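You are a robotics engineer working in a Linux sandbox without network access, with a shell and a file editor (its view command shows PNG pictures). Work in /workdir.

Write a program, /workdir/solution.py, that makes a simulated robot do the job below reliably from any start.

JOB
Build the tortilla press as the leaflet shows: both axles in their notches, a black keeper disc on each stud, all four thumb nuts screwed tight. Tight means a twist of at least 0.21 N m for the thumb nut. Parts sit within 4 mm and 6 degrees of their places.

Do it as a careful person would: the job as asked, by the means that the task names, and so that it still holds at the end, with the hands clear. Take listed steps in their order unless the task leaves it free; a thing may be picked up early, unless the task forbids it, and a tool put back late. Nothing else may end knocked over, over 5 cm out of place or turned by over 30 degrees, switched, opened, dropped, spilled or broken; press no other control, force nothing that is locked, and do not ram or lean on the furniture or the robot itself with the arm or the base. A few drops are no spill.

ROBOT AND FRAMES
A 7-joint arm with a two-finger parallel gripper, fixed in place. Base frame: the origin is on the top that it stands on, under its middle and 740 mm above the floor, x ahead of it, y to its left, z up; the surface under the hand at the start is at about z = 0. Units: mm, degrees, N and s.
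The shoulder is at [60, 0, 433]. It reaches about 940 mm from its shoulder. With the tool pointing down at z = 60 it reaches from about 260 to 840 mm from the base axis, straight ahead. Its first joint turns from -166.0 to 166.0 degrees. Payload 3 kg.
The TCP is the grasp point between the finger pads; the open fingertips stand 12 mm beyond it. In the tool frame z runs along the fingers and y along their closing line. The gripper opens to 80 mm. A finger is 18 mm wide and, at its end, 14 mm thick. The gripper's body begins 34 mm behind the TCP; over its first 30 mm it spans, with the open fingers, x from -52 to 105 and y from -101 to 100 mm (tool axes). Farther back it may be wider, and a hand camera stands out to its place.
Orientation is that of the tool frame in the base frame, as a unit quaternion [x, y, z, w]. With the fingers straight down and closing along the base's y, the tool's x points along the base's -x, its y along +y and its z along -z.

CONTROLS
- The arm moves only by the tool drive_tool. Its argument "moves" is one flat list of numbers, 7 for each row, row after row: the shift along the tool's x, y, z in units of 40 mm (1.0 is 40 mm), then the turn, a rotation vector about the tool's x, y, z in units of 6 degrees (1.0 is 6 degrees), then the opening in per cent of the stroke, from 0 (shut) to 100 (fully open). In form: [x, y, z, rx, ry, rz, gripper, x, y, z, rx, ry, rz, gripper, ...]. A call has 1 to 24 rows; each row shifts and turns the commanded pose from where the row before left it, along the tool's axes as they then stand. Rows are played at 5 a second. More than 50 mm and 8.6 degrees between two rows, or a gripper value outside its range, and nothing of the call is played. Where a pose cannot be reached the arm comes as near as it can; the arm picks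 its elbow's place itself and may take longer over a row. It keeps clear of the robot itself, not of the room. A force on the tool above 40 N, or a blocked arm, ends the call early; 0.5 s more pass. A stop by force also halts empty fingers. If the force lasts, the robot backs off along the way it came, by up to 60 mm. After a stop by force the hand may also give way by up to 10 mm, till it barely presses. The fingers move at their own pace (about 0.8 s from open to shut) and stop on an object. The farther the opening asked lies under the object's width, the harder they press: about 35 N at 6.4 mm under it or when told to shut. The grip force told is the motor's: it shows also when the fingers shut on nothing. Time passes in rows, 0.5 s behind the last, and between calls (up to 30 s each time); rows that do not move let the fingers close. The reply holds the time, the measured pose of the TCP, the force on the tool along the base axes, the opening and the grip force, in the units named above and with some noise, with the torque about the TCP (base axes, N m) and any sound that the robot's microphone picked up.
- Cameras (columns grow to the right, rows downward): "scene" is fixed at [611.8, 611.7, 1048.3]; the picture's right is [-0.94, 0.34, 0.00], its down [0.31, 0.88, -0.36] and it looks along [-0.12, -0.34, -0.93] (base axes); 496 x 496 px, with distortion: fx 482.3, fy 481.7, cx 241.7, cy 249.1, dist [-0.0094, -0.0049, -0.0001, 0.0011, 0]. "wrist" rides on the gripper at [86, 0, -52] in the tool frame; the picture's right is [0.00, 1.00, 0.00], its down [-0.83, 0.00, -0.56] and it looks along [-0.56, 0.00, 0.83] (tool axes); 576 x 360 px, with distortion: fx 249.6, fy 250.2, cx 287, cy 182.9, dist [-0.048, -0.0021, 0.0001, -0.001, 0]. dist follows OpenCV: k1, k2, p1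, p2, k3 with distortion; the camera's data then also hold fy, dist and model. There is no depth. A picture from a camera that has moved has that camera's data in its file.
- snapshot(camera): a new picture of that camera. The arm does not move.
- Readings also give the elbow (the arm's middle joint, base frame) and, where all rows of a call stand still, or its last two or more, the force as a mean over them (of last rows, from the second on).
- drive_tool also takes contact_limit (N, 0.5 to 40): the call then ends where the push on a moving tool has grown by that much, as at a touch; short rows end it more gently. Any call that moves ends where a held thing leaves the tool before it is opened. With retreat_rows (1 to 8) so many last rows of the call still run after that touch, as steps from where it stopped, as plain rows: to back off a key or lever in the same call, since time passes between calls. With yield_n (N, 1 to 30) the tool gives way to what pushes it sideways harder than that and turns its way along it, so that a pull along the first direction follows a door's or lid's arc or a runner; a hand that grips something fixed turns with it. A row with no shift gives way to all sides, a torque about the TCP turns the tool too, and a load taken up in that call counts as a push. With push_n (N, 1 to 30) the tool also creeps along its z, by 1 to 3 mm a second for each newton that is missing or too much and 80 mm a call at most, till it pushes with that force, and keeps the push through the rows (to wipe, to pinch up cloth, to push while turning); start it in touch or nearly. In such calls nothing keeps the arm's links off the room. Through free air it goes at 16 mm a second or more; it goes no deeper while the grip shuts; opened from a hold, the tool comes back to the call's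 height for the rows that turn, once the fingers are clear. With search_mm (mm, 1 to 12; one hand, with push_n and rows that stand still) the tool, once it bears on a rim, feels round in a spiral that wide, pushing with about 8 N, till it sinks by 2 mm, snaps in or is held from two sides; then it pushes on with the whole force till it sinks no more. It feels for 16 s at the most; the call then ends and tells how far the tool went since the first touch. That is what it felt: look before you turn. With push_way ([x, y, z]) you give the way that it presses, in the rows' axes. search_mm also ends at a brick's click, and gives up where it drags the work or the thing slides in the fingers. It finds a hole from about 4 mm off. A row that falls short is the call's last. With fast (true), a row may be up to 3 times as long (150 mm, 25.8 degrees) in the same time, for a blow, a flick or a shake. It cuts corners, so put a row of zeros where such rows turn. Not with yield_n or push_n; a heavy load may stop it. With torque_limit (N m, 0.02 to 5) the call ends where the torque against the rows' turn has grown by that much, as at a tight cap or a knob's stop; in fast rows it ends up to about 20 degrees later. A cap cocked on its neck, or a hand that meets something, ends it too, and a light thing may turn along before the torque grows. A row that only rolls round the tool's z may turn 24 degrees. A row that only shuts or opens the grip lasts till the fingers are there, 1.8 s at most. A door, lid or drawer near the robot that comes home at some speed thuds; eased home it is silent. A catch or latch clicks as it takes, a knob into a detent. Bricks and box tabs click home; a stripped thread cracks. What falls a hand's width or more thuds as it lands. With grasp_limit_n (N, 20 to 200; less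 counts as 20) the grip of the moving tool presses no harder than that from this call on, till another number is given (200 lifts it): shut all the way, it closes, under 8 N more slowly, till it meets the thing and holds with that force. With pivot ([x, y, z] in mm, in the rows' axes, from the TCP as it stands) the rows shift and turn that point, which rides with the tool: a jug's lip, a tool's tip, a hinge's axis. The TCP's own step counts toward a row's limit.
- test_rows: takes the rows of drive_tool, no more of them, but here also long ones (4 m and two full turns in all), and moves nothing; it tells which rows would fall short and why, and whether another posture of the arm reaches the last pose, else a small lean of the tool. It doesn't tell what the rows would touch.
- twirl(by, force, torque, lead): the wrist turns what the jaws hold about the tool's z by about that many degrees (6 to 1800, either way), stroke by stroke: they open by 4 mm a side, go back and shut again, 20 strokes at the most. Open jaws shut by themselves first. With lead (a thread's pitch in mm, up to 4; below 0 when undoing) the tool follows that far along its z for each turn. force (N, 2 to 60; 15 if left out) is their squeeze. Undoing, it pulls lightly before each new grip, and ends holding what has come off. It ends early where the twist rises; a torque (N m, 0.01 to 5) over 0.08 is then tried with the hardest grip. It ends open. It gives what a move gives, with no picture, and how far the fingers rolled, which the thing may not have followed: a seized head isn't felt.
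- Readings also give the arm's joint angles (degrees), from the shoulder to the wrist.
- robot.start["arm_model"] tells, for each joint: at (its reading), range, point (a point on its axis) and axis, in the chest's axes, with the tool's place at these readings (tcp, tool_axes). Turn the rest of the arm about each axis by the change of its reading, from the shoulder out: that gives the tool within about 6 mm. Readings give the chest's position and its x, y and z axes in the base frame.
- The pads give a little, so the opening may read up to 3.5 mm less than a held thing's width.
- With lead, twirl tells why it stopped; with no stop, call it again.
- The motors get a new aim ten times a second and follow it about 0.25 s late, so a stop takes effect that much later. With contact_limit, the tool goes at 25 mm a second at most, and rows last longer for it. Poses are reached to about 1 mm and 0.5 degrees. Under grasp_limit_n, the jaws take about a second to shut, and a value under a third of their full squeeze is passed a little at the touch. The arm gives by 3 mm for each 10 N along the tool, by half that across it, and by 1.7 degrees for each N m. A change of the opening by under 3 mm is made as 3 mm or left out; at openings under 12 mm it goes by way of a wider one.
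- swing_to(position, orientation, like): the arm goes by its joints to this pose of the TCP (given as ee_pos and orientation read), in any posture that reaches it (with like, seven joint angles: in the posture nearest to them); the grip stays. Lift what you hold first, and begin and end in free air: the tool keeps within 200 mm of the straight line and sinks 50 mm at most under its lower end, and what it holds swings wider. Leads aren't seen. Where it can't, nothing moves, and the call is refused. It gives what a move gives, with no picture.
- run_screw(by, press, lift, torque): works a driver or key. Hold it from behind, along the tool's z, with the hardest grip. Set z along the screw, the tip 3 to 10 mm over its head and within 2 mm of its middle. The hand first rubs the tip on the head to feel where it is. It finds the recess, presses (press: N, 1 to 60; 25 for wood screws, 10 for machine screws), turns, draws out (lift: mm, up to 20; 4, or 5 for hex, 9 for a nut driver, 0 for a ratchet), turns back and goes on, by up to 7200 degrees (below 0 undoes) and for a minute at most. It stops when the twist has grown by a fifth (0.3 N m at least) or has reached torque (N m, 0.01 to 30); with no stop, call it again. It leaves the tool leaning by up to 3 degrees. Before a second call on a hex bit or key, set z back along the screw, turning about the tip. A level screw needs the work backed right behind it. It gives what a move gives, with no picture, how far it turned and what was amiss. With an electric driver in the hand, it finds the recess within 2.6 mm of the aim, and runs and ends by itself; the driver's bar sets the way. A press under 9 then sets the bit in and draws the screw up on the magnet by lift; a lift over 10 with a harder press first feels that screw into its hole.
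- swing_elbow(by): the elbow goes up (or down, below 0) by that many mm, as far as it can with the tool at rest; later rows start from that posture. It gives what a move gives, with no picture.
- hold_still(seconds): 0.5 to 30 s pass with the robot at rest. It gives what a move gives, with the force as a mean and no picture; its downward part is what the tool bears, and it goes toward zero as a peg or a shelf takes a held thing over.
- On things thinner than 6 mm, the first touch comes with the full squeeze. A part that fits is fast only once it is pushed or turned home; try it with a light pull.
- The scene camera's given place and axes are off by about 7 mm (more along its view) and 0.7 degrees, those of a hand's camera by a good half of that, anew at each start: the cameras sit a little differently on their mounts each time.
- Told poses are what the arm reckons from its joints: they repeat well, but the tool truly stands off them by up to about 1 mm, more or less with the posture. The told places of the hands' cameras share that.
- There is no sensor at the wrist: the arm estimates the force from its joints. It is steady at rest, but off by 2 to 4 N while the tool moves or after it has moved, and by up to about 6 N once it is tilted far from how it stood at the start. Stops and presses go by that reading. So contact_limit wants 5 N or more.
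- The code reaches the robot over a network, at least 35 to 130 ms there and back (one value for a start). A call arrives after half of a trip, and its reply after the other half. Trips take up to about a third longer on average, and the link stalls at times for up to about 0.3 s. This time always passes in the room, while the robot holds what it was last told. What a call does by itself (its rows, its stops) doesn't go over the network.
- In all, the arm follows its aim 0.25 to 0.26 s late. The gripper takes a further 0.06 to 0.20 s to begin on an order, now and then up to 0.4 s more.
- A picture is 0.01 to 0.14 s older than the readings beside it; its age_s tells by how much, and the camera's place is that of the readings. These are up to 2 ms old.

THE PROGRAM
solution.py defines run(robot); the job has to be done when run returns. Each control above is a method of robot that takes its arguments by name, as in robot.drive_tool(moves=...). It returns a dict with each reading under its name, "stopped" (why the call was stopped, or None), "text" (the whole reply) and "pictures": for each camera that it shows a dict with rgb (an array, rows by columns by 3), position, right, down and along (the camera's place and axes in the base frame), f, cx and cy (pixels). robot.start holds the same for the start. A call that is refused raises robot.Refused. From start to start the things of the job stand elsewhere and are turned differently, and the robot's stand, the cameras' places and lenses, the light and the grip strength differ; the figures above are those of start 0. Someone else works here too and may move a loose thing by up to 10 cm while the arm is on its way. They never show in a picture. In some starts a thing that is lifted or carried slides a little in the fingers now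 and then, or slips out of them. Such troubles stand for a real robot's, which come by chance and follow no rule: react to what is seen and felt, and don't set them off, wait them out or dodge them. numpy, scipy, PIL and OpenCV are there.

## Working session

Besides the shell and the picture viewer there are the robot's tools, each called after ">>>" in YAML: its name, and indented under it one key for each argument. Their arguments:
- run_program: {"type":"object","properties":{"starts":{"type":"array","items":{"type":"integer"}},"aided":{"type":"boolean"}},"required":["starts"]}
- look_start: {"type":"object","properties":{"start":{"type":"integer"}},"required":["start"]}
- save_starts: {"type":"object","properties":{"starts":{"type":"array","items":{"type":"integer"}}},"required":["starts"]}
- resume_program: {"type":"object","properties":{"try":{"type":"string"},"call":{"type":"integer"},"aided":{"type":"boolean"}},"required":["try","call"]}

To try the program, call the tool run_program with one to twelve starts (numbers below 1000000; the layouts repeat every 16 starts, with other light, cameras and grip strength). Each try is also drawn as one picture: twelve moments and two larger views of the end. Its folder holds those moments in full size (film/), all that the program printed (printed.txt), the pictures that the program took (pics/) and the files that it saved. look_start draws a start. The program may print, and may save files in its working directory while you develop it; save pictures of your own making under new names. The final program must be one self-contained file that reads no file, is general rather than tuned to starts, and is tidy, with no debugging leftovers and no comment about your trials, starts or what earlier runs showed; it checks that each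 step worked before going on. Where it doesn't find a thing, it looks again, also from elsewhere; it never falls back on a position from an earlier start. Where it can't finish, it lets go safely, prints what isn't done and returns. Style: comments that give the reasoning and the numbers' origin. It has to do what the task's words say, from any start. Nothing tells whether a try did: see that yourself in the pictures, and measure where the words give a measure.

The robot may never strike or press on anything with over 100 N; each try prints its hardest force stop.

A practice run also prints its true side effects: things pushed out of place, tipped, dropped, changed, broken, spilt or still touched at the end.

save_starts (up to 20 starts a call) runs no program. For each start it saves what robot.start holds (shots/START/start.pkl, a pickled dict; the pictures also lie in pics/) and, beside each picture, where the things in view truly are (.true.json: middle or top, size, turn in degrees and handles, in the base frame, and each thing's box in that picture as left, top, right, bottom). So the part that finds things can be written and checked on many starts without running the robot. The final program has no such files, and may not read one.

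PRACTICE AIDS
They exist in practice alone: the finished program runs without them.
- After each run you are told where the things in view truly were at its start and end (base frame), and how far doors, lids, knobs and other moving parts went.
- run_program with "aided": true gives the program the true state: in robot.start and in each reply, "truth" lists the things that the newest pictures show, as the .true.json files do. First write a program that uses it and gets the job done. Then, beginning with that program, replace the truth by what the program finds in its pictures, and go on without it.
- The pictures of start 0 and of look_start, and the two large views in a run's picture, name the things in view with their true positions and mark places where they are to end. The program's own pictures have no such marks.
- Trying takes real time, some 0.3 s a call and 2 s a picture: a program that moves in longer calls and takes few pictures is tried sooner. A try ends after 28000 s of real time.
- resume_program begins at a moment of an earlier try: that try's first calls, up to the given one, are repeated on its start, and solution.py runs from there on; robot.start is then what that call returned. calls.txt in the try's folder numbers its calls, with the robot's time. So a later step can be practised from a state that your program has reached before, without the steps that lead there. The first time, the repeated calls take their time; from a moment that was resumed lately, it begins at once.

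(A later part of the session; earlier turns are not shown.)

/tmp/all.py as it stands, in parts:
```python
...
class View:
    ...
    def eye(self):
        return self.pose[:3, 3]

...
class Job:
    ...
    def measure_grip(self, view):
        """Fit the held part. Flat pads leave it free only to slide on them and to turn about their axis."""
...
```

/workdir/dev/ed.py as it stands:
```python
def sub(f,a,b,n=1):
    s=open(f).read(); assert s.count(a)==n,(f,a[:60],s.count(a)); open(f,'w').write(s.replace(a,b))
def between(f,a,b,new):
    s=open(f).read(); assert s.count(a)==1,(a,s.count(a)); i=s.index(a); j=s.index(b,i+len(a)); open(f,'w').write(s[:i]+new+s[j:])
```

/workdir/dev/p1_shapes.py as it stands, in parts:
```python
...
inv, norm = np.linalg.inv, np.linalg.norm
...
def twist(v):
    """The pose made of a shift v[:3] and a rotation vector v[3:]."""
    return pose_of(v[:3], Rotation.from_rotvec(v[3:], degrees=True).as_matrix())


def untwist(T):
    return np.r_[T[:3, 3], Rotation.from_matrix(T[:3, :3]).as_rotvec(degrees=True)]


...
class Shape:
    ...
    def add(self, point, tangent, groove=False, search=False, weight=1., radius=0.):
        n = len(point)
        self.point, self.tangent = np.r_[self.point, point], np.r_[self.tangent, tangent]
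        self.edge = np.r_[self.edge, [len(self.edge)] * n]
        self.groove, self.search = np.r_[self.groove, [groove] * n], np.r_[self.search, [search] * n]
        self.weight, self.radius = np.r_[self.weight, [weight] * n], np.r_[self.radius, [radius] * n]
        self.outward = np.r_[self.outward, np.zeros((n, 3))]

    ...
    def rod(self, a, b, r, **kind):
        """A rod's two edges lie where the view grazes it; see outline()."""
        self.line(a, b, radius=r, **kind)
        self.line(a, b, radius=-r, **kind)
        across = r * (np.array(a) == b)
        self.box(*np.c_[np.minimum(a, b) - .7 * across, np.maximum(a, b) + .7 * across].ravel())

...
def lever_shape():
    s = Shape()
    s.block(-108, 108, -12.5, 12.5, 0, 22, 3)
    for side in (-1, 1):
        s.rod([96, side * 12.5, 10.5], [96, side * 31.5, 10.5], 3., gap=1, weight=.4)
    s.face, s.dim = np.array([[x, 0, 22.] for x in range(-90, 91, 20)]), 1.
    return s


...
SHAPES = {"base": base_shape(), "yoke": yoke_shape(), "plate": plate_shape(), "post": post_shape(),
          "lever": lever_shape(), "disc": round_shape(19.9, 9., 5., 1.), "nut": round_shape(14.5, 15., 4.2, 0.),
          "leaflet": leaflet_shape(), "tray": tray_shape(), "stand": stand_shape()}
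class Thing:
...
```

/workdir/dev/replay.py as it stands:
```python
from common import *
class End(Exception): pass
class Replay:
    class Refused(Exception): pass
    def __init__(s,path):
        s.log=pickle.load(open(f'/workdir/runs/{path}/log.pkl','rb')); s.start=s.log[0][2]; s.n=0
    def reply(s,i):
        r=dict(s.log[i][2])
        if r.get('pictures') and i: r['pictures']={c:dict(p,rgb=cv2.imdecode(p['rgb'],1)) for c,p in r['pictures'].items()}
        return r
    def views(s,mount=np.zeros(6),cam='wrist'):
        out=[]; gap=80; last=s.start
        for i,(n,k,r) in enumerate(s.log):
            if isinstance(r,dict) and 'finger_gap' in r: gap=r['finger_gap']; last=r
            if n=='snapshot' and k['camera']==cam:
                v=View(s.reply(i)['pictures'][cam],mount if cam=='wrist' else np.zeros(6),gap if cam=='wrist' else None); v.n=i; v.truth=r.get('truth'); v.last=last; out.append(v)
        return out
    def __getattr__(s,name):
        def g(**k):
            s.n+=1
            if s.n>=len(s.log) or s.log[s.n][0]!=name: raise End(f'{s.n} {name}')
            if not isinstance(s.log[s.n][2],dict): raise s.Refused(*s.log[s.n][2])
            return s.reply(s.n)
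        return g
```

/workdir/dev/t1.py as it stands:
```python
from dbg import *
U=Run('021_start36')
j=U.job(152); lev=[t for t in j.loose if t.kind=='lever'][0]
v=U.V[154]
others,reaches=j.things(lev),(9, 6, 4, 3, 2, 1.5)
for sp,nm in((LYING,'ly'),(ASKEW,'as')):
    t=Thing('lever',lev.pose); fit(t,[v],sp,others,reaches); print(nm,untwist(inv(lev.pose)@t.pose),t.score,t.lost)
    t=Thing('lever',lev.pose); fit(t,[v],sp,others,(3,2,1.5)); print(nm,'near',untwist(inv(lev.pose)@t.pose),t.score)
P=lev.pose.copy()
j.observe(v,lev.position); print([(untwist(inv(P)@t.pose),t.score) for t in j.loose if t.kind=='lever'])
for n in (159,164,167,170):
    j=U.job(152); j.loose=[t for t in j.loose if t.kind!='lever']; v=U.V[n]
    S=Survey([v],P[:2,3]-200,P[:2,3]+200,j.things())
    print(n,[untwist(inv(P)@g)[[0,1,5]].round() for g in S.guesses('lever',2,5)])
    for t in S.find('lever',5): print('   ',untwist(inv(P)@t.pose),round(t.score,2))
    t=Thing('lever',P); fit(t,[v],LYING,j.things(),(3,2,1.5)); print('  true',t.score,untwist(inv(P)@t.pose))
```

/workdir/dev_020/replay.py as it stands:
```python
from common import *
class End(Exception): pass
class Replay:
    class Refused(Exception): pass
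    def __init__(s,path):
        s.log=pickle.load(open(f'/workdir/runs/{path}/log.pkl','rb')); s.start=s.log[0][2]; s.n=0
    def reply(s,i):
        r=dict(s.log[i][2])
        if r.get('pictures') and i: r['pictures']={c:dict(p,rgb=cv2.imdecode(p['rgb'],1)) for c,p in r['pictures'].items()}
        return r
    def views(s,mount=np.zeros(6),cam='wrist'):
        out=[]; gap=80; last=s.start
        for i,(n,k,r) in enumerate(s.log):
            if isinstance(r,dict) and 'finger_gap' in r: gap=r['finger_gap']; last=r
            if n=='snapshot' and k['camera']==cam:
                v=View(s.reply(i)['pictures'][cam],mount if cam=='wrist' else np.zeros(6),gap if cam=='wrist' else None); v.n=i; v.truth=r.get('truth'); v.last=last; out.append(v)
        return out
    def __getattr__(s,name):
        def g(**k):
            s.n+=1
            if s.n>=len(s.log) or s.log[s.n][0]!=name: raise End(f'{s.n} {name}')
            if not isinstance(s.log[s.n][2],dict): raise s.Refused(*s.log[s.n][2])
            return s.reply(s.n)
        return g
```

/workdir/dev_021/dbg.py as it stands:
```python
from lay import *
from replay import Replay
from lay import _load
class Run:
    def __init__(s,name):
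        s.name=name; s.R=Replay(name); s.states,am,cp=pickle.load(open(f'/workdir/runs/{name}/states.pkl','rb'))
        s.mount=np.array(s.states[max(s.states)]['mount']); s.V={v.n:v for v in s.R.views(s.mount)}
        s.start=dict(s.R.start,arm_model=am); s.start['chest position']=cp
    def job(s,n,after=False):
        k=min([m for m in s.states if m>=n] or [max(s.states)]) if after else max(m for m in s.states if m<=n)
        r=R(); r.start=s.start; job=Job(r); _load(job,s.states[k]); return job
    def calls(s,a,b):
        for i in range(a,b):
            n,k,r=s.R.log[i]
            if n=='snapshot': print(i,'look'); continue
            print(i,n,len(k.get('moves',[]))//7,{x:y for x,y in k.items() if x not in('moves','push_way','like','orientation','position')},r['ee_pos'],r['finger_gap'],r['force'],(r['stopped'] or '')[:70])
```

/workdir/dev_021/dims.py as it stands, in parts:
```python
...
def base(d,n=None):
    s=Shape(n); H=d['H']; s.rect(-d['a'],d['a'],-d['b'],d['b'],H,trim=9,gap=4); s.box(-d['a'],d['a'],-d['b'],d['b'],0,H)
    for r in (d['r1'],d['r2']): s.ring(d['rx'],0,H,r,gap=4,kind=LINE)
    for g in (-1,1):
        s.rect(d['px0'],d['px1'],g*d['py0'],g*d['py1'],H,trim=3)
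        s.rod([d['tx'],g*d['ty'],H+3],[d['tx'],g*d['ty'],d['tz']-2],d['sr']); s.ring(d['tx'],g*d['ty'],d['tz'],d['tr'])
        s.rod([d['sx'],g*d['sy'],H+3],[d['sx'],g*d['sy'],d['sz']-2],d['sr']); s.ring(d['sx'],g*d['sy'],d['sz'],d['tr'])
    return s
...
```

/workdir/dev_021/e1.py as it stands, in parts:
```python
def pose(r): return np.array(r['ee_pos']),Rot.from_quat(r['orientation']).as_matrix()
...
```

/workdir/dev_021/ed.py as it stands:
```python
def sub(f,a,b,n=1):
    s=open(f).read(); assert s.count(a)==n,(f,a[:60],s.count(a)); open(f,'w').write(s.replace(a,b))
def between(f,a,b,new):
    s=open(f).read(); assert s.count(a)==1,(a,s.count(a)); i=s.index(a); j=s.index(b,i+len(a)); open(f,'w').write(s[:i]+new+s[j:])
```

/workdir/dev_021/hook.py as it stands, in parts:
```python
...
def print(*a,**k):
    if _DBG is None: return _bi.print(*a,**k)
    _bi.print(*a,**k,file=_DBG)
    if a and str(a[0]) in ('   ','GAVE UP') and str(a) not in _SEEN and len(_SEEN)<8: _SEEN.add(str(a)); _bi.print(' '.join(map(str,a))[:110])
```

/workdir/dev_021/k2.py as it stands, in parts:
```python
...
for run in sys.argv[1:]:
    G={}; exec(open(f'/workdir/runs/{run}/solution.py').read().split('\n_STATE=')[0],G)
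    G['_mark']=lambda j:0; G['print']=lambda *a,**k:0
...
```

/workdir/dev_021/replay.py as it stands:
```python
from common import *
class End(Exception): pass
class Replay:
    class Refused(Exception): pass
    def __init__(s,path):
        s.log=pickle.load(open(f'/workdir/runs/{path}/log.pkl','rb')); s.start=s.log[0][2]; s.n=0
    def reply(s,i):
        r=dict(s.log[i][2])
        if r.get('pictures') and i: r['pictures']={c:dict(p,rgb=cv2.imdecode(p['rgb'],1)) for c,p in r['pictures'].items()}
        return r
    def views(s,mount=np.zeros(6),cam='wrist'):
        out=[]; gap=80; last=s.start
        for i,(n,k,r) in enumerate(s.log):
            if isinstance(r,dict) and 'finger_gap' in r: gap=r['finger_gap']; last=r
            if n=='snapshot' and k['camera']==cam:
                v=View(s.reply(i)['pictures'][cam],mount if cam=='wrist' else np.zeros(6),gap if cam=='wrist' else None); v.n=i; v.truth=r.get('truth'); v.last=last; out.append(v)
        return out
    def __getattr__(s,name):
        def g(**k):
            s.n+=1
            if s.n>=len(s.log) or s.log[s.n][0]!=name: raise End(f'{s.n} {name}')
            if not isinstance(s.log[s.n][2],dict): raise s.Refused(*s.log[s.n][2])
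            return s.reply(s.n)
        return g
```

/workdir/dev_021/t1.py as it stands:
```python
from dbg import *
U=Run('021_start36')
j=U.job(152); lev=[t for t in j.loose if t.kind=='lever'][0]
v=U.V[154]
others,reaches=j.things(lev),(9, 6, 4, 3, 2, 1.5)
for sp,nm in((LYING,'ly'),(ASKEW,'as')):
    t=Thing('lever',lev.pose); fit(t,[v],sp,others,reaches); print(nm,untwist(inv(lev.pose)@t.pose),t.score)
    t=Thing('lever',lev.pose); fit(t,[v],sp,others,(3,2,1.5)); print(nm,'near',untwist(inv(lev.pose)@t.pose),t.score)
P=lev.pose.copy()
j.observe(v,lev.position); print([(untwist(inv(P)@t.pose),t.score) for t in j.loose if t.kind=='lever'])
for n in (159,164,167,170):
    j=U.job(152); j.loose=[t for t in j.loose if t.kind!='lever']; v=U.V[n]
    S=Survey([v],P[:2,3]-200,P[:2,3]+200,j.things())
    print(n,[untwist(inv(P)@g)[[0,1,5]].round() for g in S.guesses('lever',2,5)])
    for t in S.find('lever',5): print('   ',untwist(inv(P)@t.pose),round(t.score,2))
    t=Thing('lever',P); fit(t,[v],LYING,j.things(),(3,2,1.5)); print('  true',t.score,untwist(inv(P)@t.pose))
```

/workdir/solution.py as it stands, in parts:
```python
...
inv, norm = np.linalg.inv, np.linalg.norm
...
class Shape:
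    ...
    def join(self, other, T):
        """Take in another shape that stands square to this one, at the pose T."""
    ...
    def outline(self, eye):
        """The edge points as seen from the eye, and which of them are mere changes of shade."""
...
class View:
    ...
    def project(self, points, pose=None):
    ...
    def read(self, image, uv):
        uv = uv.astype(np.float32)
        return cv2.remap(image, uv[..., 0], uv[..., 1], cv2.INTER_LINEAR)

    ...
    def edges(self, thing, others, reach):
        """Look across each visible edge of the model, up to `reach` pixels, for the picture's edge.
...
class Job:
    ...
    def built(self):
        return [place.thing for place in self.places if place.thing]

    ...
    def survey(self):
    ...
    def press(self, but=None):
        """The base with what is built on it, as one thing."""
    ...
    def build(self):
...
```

View /tmp/a.png

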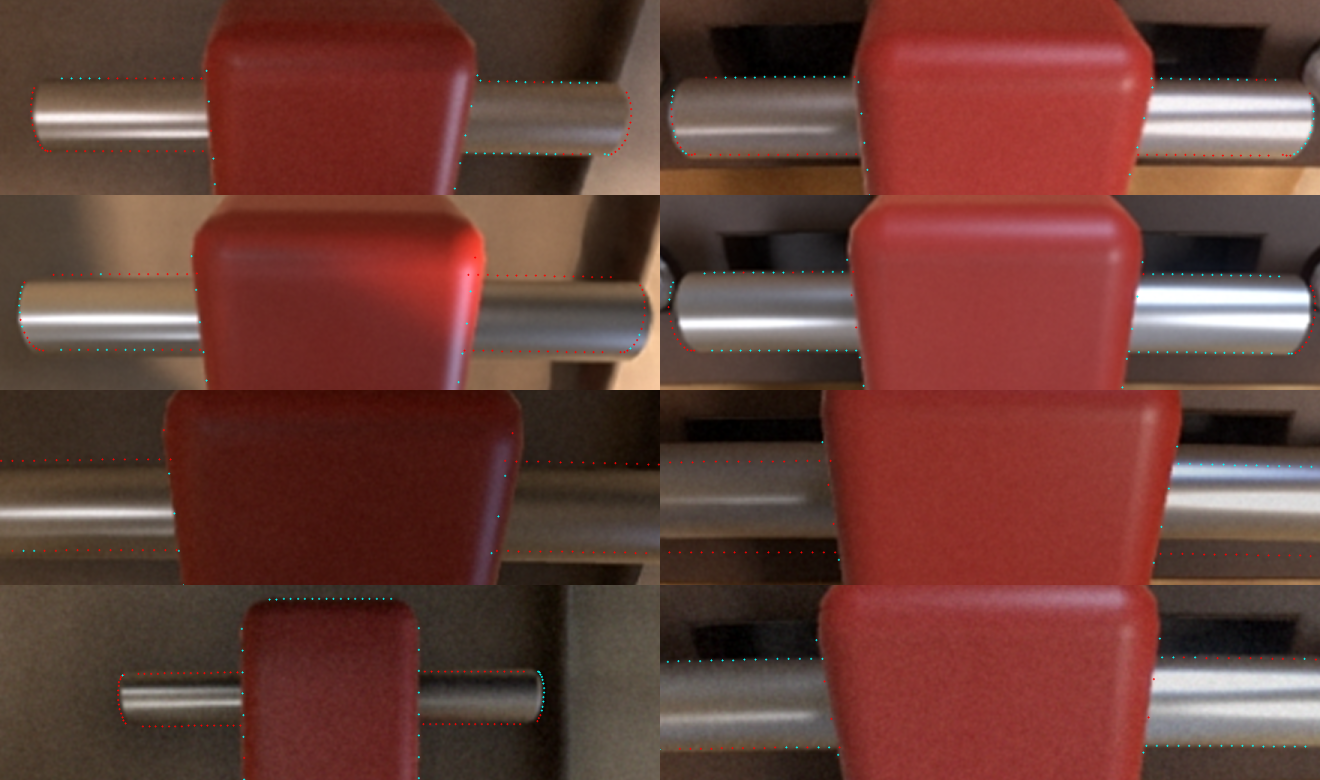

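```bash
cd /workdir/dev; python - <<'E'
from ed import *
f='p1_shapes.py'
sub(f,'''        s.rod([96, side * 12.5, 10.5], [96, side * 31.5, 10.5], 3., gap=1, weight=.4)
''','''        s.rod([96, side * 12.5, 11], [96, side * 31.8, 11], 3.9, gap=1, weight=.5)
        a = np.radians(np.arange(30, 151, 15))   # the axle's ends tell how far off the lever is
        s.add(np.c_[96 + 3.9 * np.cos(a), 0 * a + side * 31.8, 11 + 3.9 * np.sin(a)], np.c_[-np.sin(a), 0 * a, np.cos(a)])
''')
E
cat > k5.py <<'E'
from dbg import *
import glob,builtins
for f in sorted(glob.glob('grips_*.pkl')):
    D=[d for d in pickle.load(open(f,'rb')) if d['kind']=='lever']
    if not D: continue
    run=f[6:-4]; U=Run(run); job=U.job(D[0]['n']); a=job.arm
    Job.measure_grip.__globals__['print']=lambda *x,**k:0
    for d in D:
        v=U.V[d['n']]; v.pose=v.told@twist(d['mount']); out=''
        for dim in (.01,1.):
            SHAPES['lever'].dim=dim
            a.held=Thing(d['kind'],np.eye(4)); a.grip=d['grip']; a.squared=d['squared']; a.pose=d['pose']
            ok=job.measure_grip(v); out+=' | %.2f %-18s'%(a.held.score,untwist(a.grip@inv(d['squared']))[[0,2,4]].round(1).tolist())
        builtins.print(run[4:],d['n'],'old %.2f %-18s'%(d['score'],untwist(d['after']@inv(d['squared']))[[0,2,4]].round(1).tolist()),out)
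E
python k5.py
```

```text
start16 148 old 0.84 [-0.1, 1.8, 0.9]    | 0.84 [-0.1, 1.8, 0.9]   | 0.85 [0.4, 1.2, 1.0]   
start16 152 old 0.86 [0.0, 1.3, 0.6]     | 0.86 [0.0, 1.3, 0.6]    | 0.85 [-0.3, 1.7, 0.6]  
start16 159 old 0.86 [-0.0, 1.2, 0.4]    | 0.86 [-0.0, 1.2, 0.4]   | 0.86 [-0.1, 1.4, 0.4]  
start16 175 old 0.67 [-0.9, 1.1, 1.2]    | 0.71 [-0.8, 0.9, 0.7]   | 0.74 [-0.7, -0.3, -0.4]
start16 178 old 0.63 [-0.7, -0.2, 2.6]   | 0.68 [-0.8, 0.6, 0.7]   | 0.68 [-0.8, 0.6, 0.7]  
start16 183 old 0.65 [-0.8, 0.5, 1.2]    | 0.64 [-0.8, 0.6, 0.9]   | 0.72 [-0.1, -1.4, 1.1] 
start16 186 old 0.62 [-0.8, 0.4, 1.1]    | 0.65 [-0.8, 0.5, 0.7]   | 0.72 [-1.1, 1.3, 1.3]  
start19 177 old 0.88 [-2.0, 2.4, 0.8]    | 0.88 [-2.0, 2.4, 0.8]   | 0.86 [-1.7, 2.0, 0.8]  
start19 181 old 0.83 [-2.0, 2.8, 1.5]    | 0.83 [-2.0, 2.8, 1.5]   | 0.86 [-1.5, 2.1, 1.5]  
start19 188 old 0.79 [-2.0, 2.5, 1.1]    | 0.79 [-2.0, 2.5, 1.1]   | 0.79 [-1.7, 2.1, 1.1]  
start19 195 old 0.82 [-2.0, 2.6, 1.1]    | 0.82 [-2.0, 2.6, 1.1]   | 0.79 [-1.6, 2.0, 1.1]  
start19 214 old 0.67 [-1.0, 2.2, 1.0]    | 0.73 [-1.0, 2.2, -0.1]  | 0.75 [-1.0, 2.3, 0.3]  
start19 217 old 0.63 [-1.0, 2.1, -0.5]   | 0.72 [-1.0, 2.0, -0.4]  | 0.72 [-1.0, 2.0, -0.4] 
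start19 221 old 0.68 [-0.9, 1.5, 0.0]    | 0.79 [-0.9, 1.6, -0.2]  | 0.80 [-1.3, 2.5, 0.0]  
start19 223 old 0.64 [-1.0, 1.8, 0.2]    | 0.74 [-0.9, 1.7, 0.1]   | 0.74 [-1.2, 2.4, 0.2]  
start24 160 old 0.80 [-1.2, 2.5, 1.4]    | 0.80 [-1.2, 2.5, 1.4]   | 0.82 [-0.6, 1.5, 1.0]  
start24 164 old 0.82 [-1.0, 0.6, -0.8]   | 0.82 [-1.0, 0.6, -0.8]  | 0.82 [-1.4, 1.3, -0.8] 
start24 166 old 0.85 [-1.0, 0.6, -0.9]   | 0.85 [-1.0, 0.6, -0.9]  | 0.84 [-1.0, 0.6, -0.9] 
start25 156 old 0.85 [-0.6, 1.1, 1.3]    | 0.85 [-0.6, 1.1, 1.3]   | 0.87 [-0.4, 0.7, 1.3]  
start25 160 old 0.84 [-0.4, -0.3, -0.3]  | 0.84 [-0.4, -0.3, -0.3] | 0.86 [-0.7, 0.1, -0.3] 
start25 167 old 0.86 [-0.4, -0.4, -0.4]  | 0.86 [-0.4, -0.4, -0.4] | 0.86 [-0.4, -0.4, -0.4]
start28 161 old 0.78 [-1.0, 1.6, 0.6]    | 0.78 [-1.0, 1.6, 0.6]   | 0.77 [-0.7, 1.2, 0.6]  
start28 165 old 0.84 [-1.1, 1.9, 1.0]    | 0.84 [-1.1, 1.9, 1.0]   | 0.86 [-0.7, 1.3, 1.0]  
start28 172 old 0.84 [-1.0, 1.6, 0.8]    | 0.84 [-1.0, 1.6, 0.8]   | 0.81 [-0.8, 1.3, 0.8]  
start28 176 old 0.83 [-1.0, 1.6, 0.9]    | 0.83 [-1.0, 1.6, 0.9]   | 0.81 [-0.7, 1.2, 0.9]  
start34 202 old 0.85 [-1.3, 2.2, 1.1]    | 0.85 [-1.3, 2.2, 1.1]   | 0.85 [-0.6, 1.2, 1.1]  
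start34 206 old 0.87 [-1.2, 1.7, 0.7]    | 0.87 [-1.2, 1.7, 0.7]   | 0.87 [-1.3, 1.9, 0.7]  
start34 209 old 0.87 [-1.3, 1.7, 0.6]    | 0.87 [-1.3, 1.7, 0.6]   | 0.87 [-1.3, 1.7, 0.6]  
start39 153 old 0.76 [-0.8, 2.9, 0.7]    | 0.70 [-0.8, 2.8, 1.3]   | 0.74 [-1.0, 3.4, 1.3]  
start39 156 old 0.66 [-6.5, 3.4, 0.7]    | 0.68 [-0.8, 3.2, 1.1]   | 0.68 [-0.8, 3.2, 1.0]  
start39 160 old 0.66 [-6.5, 3.7, 0.9]    | 0.71 [-0.8, 3.6, 1.5]   | 0.65 [-2.7, -3.5, 3.4] 
start39 166 old 0.64 [-0.8, 3.1, 5.2]    | 0.73 [-0.7, 2.9, 5.3]   | 0.78 [-0.6, 2.5, 5.1]  
start39 169 old 0.58 [-0.8, 3.0, 5.1]    | 0.70 [-0.7, 2.7, 5.3]   | 0.73 [-0.5, 2.4, 5.2]  
start39 171 old 0.63 [-0.6, 2.5, 5.6]    | 0.76 [-0.6, 2.6, 5.4]   | 0.78 [-0.7, 2.7, 5.5]  
start39 177 old 0.64 [-0.6, 2.5, 5.7]    | 0.76 [-0.6, 2.6, 5.5]   | 0.73 [-0.7, 2.8, 5.6]  
start42 135 old 0.84 [0.7, 0.9, -0.4]    | 0.79 [0.7, 0.9, -0.3]   | 0.78 [0.7, 1.0, -0.2]  
start42 138 old 0.62 [0.6, 1.9, 1.3]     | 0.71 [0.6, 2.0, 0.9]    | 0.70 [0.5, 2.2, 1.0]   
start42 141 old 0.66 [0.6, 1.9, 1.2]     | 0.74 [0.6, 1.9, 1.2]    | 0.78 [0.3, 2.7, 1.4]   
start43 182 old 0.64 [-0.1, -0.3, -2.0]  | 0.63 [-0.9, 0.9, 0.2]   | 0.66 [-0.9, 1.1, 0.3]  
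start43 185 old 0.65 [-2.1, 1.3, 0.4]    | 0.72 [-0.5, 1.4, 0.5]   | 0.72 [-0.5, 1.4, 0.5]  
start43 192 old 0.72 [-2.1, 1.0, 0.5]    | 0.67 [-0.4, 1.1, 0.5]   | 0.69 [-0.5, 1.3, 0.5]  
start44 446 old 0.72 [-0.2, 1.9, 1.0]    | 0.62 [2.2, -1.6, -3.0]  | 0.67 [-0.1, 1.4, 0.2]  
start44 450 old 0.66 [-0.2, 2.7, 1.4]    | 0.78 [0.3, 1.8, 0.1]    | 0.85 [-0.6, 3.2, 1.4]  
start44 457 old 0.76 [-1.0, 1.7, 1.8]    | 0.77 [1.0, 0.9, -0.9]   | 0.86 [-0.8, 3.5, 1.7]  
start44 462 old 0.81 [-1.2, 2.1, 2.3]    | 0.77 [1.1, 0.9, -1.0]   | 0.84 [-1.0, 3.9, 2.1]  
start44 476 old 0.63 [-0.5, 1.3, 1.4]    | 0.63 [-0.5, 1.5, 1.2]   | 0.71 [-0.6, 1.7, 1.3]  
start44 479 old 0.62 [-0.4, 1.1, 1.9]    | 0.65 [-0.4, 1.4, 1.2]   | 0.66 [-0.5, 1.5, 1.3]  
start44 483 old 0.60 [-0.5, 1.1, 1.9]    | 0.65 [-0.5, 1.5, 1.2]   | 0.66 [-0.6, 1.8, 1.5]  
start45 211 old 0.63 [0.3, 1.2, -0.5]    | 0.81 [0.7, 0.7, -1.4]   | 0.81 [0.2, 1.5, -0.6]  
start45 225 old 0.67 [7.0, 1.5, 0.5]     | 0.67 [7.0, 1.5, 0.5]    | 0.67 [7.3, 0.8, 0.5]   
start45 229 old 0.62 [7.3, 1.1, 0.3]     | 0.62 [7.3, 1.1, 0.3]    | 0.62 [7.2, 1.2, 0.3]   
start45 236 old 0.88 [14.5, 1.1, -0.0]   | 0.88 [14.5, 1.1, -0.0]  | 0.86 [14.5, 1.1, -0.0] 
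start45 243 old 0.88 [14.5, 1.0, 0.0]    | 0.88 [14.5, 1.0, 0.0]   | 0.88 [14.6, 0.9, 0.0]  
start47 163 old 0.83 [-1.2, 1.9, 0.8]    | 0.83 [-1.2, 1.9, 0.8]   | 0.83 [-0.6, 1.0, 0.8]  
start47 167 old 0.85 [-1.1, 1.6, 0.8]    | 0.85 [-1.1, 1.6, 0.8]   | 0.85 [-1.4, 1.9, 0.8]  
start47 174 old 0.84 [-1.1, 1.3, 0.4]    | 0.84 [-1.1, 1.3, 0.4]   | 0.86 [-1.3, 1.6, 0.4]  
start47 181 old 0.84 [-1.1, 1.4, 0.5]    | 0.84 [-1.1, 1.4, 0.5]   | 0.86 [-1.3, 1.5, 0.4]  
```

```bash
cd /workdir/dev; python - <<'E'
from ed import *
sub('p1_shapes.py',"for x in range(-90, 91, 20)]), 1.","for x in range(-90, 91, 20)]), .2")
E
sed -i 's/for dim in (.01,1.)/for dim in (.2,)/' k5.py; python k5.py | grep -E "start(39|44|16 1[78])" ; python t1.py | head -20
```

```text
start16 175 old 0.67 [-0.9, 1.1, 1.2]    | 0.73 [-0.7, -0.3, -0.4]
start16 178 old 0.63 [-0.7, -0.2, 2.6]   | 0.68 [-0.8, 0.6, 0.7]  
start16 183 old 0.65 [-0.8, 0.5, 1.2]    | 0.76 [-1.0, 1.1, 1.2]  
start16 186 old 0.62 [-0.8, 0.4, 1.1]    | 0.73 [-1.1, 1.2, 1.2]  
start39 153 old 0.76 [-0.8, 2.9, 0.7]    | 0.73 [-0.9, 3.2, 1.1]  
start39 156 old 0.66 [-6.5, 3.4, 0.7]    | 0.68 [-0.8, 3.2, 1.0]  
start39 160 old 0.66 [-6.5, 3.7, 0.9]    | 0.77 [-1.0, 3.8, 1.6]  
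start39 166 old 0.64 [-0.8, 3.1, 5.2]    | 0.77 [-0.6, 2.6, 5.2]  
start39 169 old 0.58 [-0.8, 3.0, 5.1]    | 0.73 [-0.6, 2.5, 5.2]  
start39 171 old 0.63 [-0.6, 2.5, 5.6]    | 0.79 [-0.7, 2.7, 5.4]  
start39 177 old 0.64 [-0.6, 2.5, 5.7]    | 0.72 [-0.7, 2.8, 5.6]  
start44 446 old 0.72 [-0.2, 1.9, 1.0]    | 0.62 [2.0, -1.4, -2.9] 
start44 450 old 0.66 [-0.2, 2.7, 1.4]    | 0.83 [-0.2, 2.6, 0.8]  
start44 457 old 0.76 [-1.0, 1.7, 1.8]    | 0.83 [0.3, 1.9, -0.0]  
start44 462 old 0.81 [-1.2, 2.1, 2.3]    | 0.84 [-0.3, 2.9, 1.1]  
start44 476 old 0.63 [-0.5, 1.3, 1.4]    | 0.72 [-0.6, 1.7, 1.3]  
start44 479 old 0.62 [-0.4, 1.1, 1.9]    | 0.66 [-0.5, 1.5, 1.3]  
start44 483 old 0.60 [-0.5, 1.1, 1.9]    | 0.67 [-0.6, 1.7, 1.5]  
ly [ 1.1 -0.3 -0.   0.  -0.  -0.3] 0.6780165756493807 1.0963718103240532
ly near [ 0.7  0.9 -0.   0.   0.  -0.4] 0.7614334101602435
as [  4.9   1.5 -10.6   6.   -1.9  -0.2] 0.8228911614607809 0.4254217336562241
as near [ 1.2  1.7 -7.7  4.3 -7.4  0.5] 0.6929870611903343
[(array([ 1.1, -0.3, -0.1,  0. , -0. , -0.3]), 0.6779839247092605)]
159 [array([ -1.,   1., 180.]), array([ 35.,  -2., 180.]), array([-37.,  -2., 180.]), array([-73.,   1., 180.]), array([ 71.,   1., 180.])]
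    [-0.3 -0.7  1.3  0.  -0.  -0.2] 0.8
    [-37.   -0.7  -5.3   0.   -0.  179.8] 0.77
    [-57.   -0.6  -5.5   0.   -0.  179.8] 0.75
    [17.1 -0.8 -5.3  0.   0.  -0.2] 0.68
    [62.3 -1.1 -5.2  0.   0.  -0.2] 0.57
  true 0.7153687423620468 [-0.2 -0.8  0.  -0.  -0.  -0.2]
164 [array([  5.,   1., 180.]), array([ 41.,  -2., 180.]), array([-34.,   1., 180.]), array([-73.,   1., 180.]), array([ 77.,   1., 180.])]
    [-12.6  -0.7  -5.4   0.   -0.  179.8] 0.82
    [ -8.1  -0.7  -5.4   0.   -0.  179.8] 0.82
    [-65.   -0.5  -5.3   0.   -0.  179.8] 0.77
    [ 27.5  -0.8  -5.2   0.   -0.  179.8] 0.63
    [62.7 -1.  -5.3  0.   0.  -0.3] 0.61
  true 0.8129629171589046 [ 0.7 -0.6 -0.   0.  -0.  -0.2]
167 [array([ 20.,   1., 180.]), array([-16.,  -2., 180.]), array([ 56.,  -2., 180.]), array([-52.,   1., 180.]), array([-88.,  -2., 180.])]
```

```bash
cd /workdir/dev; python - <<'E'
from ed import *
sub('p1_shapes.py',"for x in range(-90, 91, 20)]), .2","for x in range(-90, 91, 20)]), .5")
E
sed -i 's/for dim in (.2,)/for dim in (.5,)/' k5.py; python k5.py | grep -E "start(39|44|16 1[78])" | cut -c46- | tr '\n' ' '; python t1.py | head -20
```

```text
74 [-0.7, -0.3, -0.4] 68 [-0.8, 0.6, 0.7]   75 [-1.1, 1.3, 1.3]   71 [-1.1, 1.3, 1.2]   73 [-1.0, 3.4, 1.2]   68 [-0.8, 3.2, 1.0]   66 [-2.8, -3.3, 3.6]  67 [-1.1, 3.7, 5.2]   73 [-0.5, 2.4, 5.2]   78 [-0.7, 2.7, 5.5]   73 [-0.7, 2.8, 5.6]   65 [-0.2, 1.6, 0.4]   86 [-0.4, 3.0, 1.1]   84 [-0.4, 2.9, 1.0]   84 [-1.0, 3.9, 2.1]   72 [-0.6, 1.7, 1.3]   66 [-0.5, 1.5, 1.3]   66 [-0.6, 1.8, 1.5]   ly [ 1.1 -0.3 -0.   0.  -0.  -0.3] 0.7232669533975422 1.2494936173025628
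ly near [ 0.7  0.8 -0.   0.   0.  -0.4] 0.7575266071408987
as [ 4.9  1.4 -9.   6.7 -1.5 -0.2] 0.8295560307241102 0.9343881414610755
as near [  3.3   1.4 -12.8   3.3  -6.8   0.4] 0.710043953850188
[(array([ 1.1, -0.3, -0.1,  0. , -0. , -0.3]), 0.7257365453615785)]
159 [array([ -1.,   1., 180.]), array([ 35.,  -2., 180.]), array([-37.,  -2., 180.]), array([-73.,   1., 180.]), array([ 71.,   1., 180.])]
    [ 3.8 -0.7 -1.8  0.  -0.  -0.2] 0.85
    [-37.   -0.6  -2.8   0.   -0.  179.8] 0.77
    [-57.   -0.5  -2.8   0.   -0.  179.8] 0.76
    [15.  -0.8 -2.9  0.   0.  -0.2] 0.68
    [59.7 -1.  -2.9  0.   0.  -0.2] 0.56
  true 0.7375061508172598 [-0.4 -0.7  0.  -0.  -0.  -0.2]
164 [array([  5.,   1., 180.]), array([ 41.,  -2., 180.]), array([-34.,   1., 180.]), array([-73.,   1., 180.]), array([ 77.,   1., 180.])]
    [  3.2  -0.7  -2.8   0.   -0.  179.8] 0.84
    [-14.2  -0.6  -2.7   0.   -0.  179.8] 0.83
    [-57.   -0.4  -2.8   0.   -0.  179.8] 0.78
    [ 25.7  -0.8  -2.9   0.   -0.  179.8] 0.63
    [60.4 -0.9 -2.9  0.   0.  -0.3] 0.61
  true 0.8022115683381997 [ 1.  -0.6 -0.   0.  -0.  -0.2]
167 [array([ 20.,   1., 180.]), array([-16.,  -2., 180.]), array([ 56.,  -2., 180.]), array([-52.,   1., 180.]), array([-88.,  -2., 180.])]
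```

```bash
cd /workdir/runs; ls | tr '\n' ' ' | cut -c1-1500; echo; for r in 01[7-9]_* 02*; do f=$r/debug.txt; [ -f $f ] || f=$r/printed.txt; grep -H -n -E "slipped out" $f | cut -c1-100; done
```

```text
002_start8 003_start0 004_start12 005_start13 006_start0 007_start0 008_start0 009_start0 010_start0 011_start0 012_start0 013_start0 014_start0 015_start0 016_start0 017_start1 017_start2 017_start3 017_start4 017_start5 017_start6 017_start7 017_start8 018_start10 018_start11 018_start12 018_start13 018_start14 018_start15 018_start2 018_start3 018_start4 018_start7 018_start8 018_start9 019_start0 019_start1 019_start2 019_start5 020_start16 020_start19 020_start20 020_start22 020_start23 020_start24 020_start25 020_start26 020_start27 020_start28 020_start29 020_start30 021_start33 021_start34 021_start36 021_start37 021_start38 021_start39 021_start42 021_start43 021_start44 021_start45 021_start46 021_start47 

020_start16/debug.txt:101:    the disc slipped out of the fingers
020_start19/debug.txt:33:    the plate slipped out of the fingers
020_start28/debug.txt:32:    the plate slipped out of the fingers
020_start28/debug.txt:91:    the disc slipped out of the fingers
020_start28/debug.txt:173:    the nut slipped out of the fingers
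020_start30/debug.txt:60:    the post slipped out of the fingers
020_start30/debug.txt:160:    the post slipped out of the fingers
021_start33/debug.txt:23:    the plate slipped out of the fingers
021_start34/debug.txt:24:    the plate slipped out of the fingers
021_start34/debug.txt:31:    the plate slipped out of the fingers
021_start34/debug.txt:38:    the plate slipped out of the fingers
021_start37/debug.txt:54:    the post slipped out of the fingers
021_start45/debug.txt:93:    the lever slipped out of the fingers
021_start46/debug.txt:21:    the plate slipped out of the fingers
021_start46/debug.txt:28:    the plate slipped out of the fingers
```

```bash
cd /workdir/dev; cat > m1.py <<'E'
import sys,pickle,os,io,contextlib,numpy as np,cv2
from replay import Replay,End
os.chdir('/tmp')
for run in sys.argv[1:]:
    G={}; exec(open(f'/workdir/runs/{run}/solution.py').read().split('\n_STATE=')[0],G)
    G['_mark']=lambda j:0; G['print']=lambda *a,**k:0
    R=Replay(run); old=G['Job'].measure_base; out=[]
    def mb(self,view,but=None):
        P=self.base.pose.copy(); r=old(self,view,but)
        p=self.press(but); hid=[t for t in (self.arm.held,but) if t]; i,uv,n,st=view.edges(p,hid,1.5)
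        d=G['untwist'](np.linalg.inv(P)@self.base.pose); q=view.project(G['apply'](p.pose,p.shape.outline(G['apply'](np.linalg.inv(p.pose),view.eye))[0][i]))
        hit=(np.linalg.norm(q-uv,axis=1)<.8)*np.minimum(2*st,1)
        out.append((self.arm.held.kind if self.arm.held else '-',len(i),int(hit.sum()),round(float(np.linalg.norm(d[:2])),1),round(float(d[5]),1),r))
        if len(self.built())>2: raise End()
        return r
    G['Job'].measure_base=mb
    try:
        job=G['Job'](R); job.survey(); job.build()
    except BaseException as e: pass
    print(run[4:],' '.join('%s:%d/%d,%.1f,%.1f%s'%(k[:2],h,n,d,a,'' if r else '!') for k,n,h,d,a,r in out[:22]),flush=True)
E
(python m1.py 021_start39 021_start42 021_start43 021_start47 021_start38 & python m1.py 021_start44 021_start45 021_start34 021_start36 021_start37; wait) 2>&1 | tail -20
```

```text
start39 yo:227/251,0.0,0.1 -:167/184,0.0,0.0 pl:195/240,0.2,0.0 -:449/572,0.7,-0.1 po:273/348,0.6,0.1 -:486/617,0.1,-0.1
start44 yo:205/217,0.0,0.0 -:221/241,0.3,-0.0 pl:25/37,14.4,-1.6 pl:28/36,0.4,-0.2 pl:32/37,0.4,0.0 pl:20/50,0.0,-0.0! pl:30/50,2.1,-0.5 pl:27/51,1.4,-0.3 pl:24/50,3.5,-1.3 pl:23/46,1.1,0.0 pl:28/57,9.7,-0.9 pl:30/376,0.0,0.0! pl:340/494,0.6,0.1 pl:347/508,0.7,-0.2 -:110/178,0.5,0.1 po:331/562,0.5,-0.1 -:224/422,0.1,0.0
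start42 yo:229/250,0.4,0.1 -:155/166,0.0,-0.0 pl:33/41,0.4,0.4 -:320/395,1.1,-0.4 po:350/525,0.6,-0.1 -:266/410,0.4,-0.1
start43 yo:253/271,0.1,0.1 -:320/350,0.7,-0.3 pl:32/41,0.6,0.1 -:376/464,0.3,-0.1 po:252/334,0.4,0.1 -:503/628,0.5,0.0
start45 yo:215/243,0.7,0.0 -:161/171,0.2,0.0 pl:63/91,0.8,-0.0 -:400/503,1.0,-0.1 po:348/514,0.7,-0.0 -:276/383,0.8,-0.2
start47 yo:225/247,0.2,0.1 -:172/180,0.2,-0.1 pl:97/145,0.3,0.2 -:443/540,0.5,-0.1 po:408/528,0.6,-0.0 -:290/439,0.5,0.1
start34 yo:229/253,0.1,0.0 -:168/182,0.1,0.0 pl:56/82,0.3,-0.0 -:381/496,0.6,-0.1 po:402/549,0.6,0.1 -:346/448,0.3,0.1
start38 yo:219/253,0.8,0.0 -:179/185,0.1,-0.1 pl:157/219,0.4,0.0 -:416/586,0.7,-0.0 po:375/525,1.7,0.0 -:284/417,0.9,0.0
start36 yo:210/242,1.2,0.0 -:161/172,0.2,-0.0 pl:82/104,0.6,0.0 -:380/525,0.4,-0.0 po:376/520,0.9,0.1 -:248/411,0.5,-0.0
start37 yo:219/254,0.3,-0.0 -:165/181,0.2,-0.0 pl:159/210,0.3,0.0 -:441/588,0.5,-0.0 po:430/569,0.6,0.1 -:311/441,0.1,0.0
```

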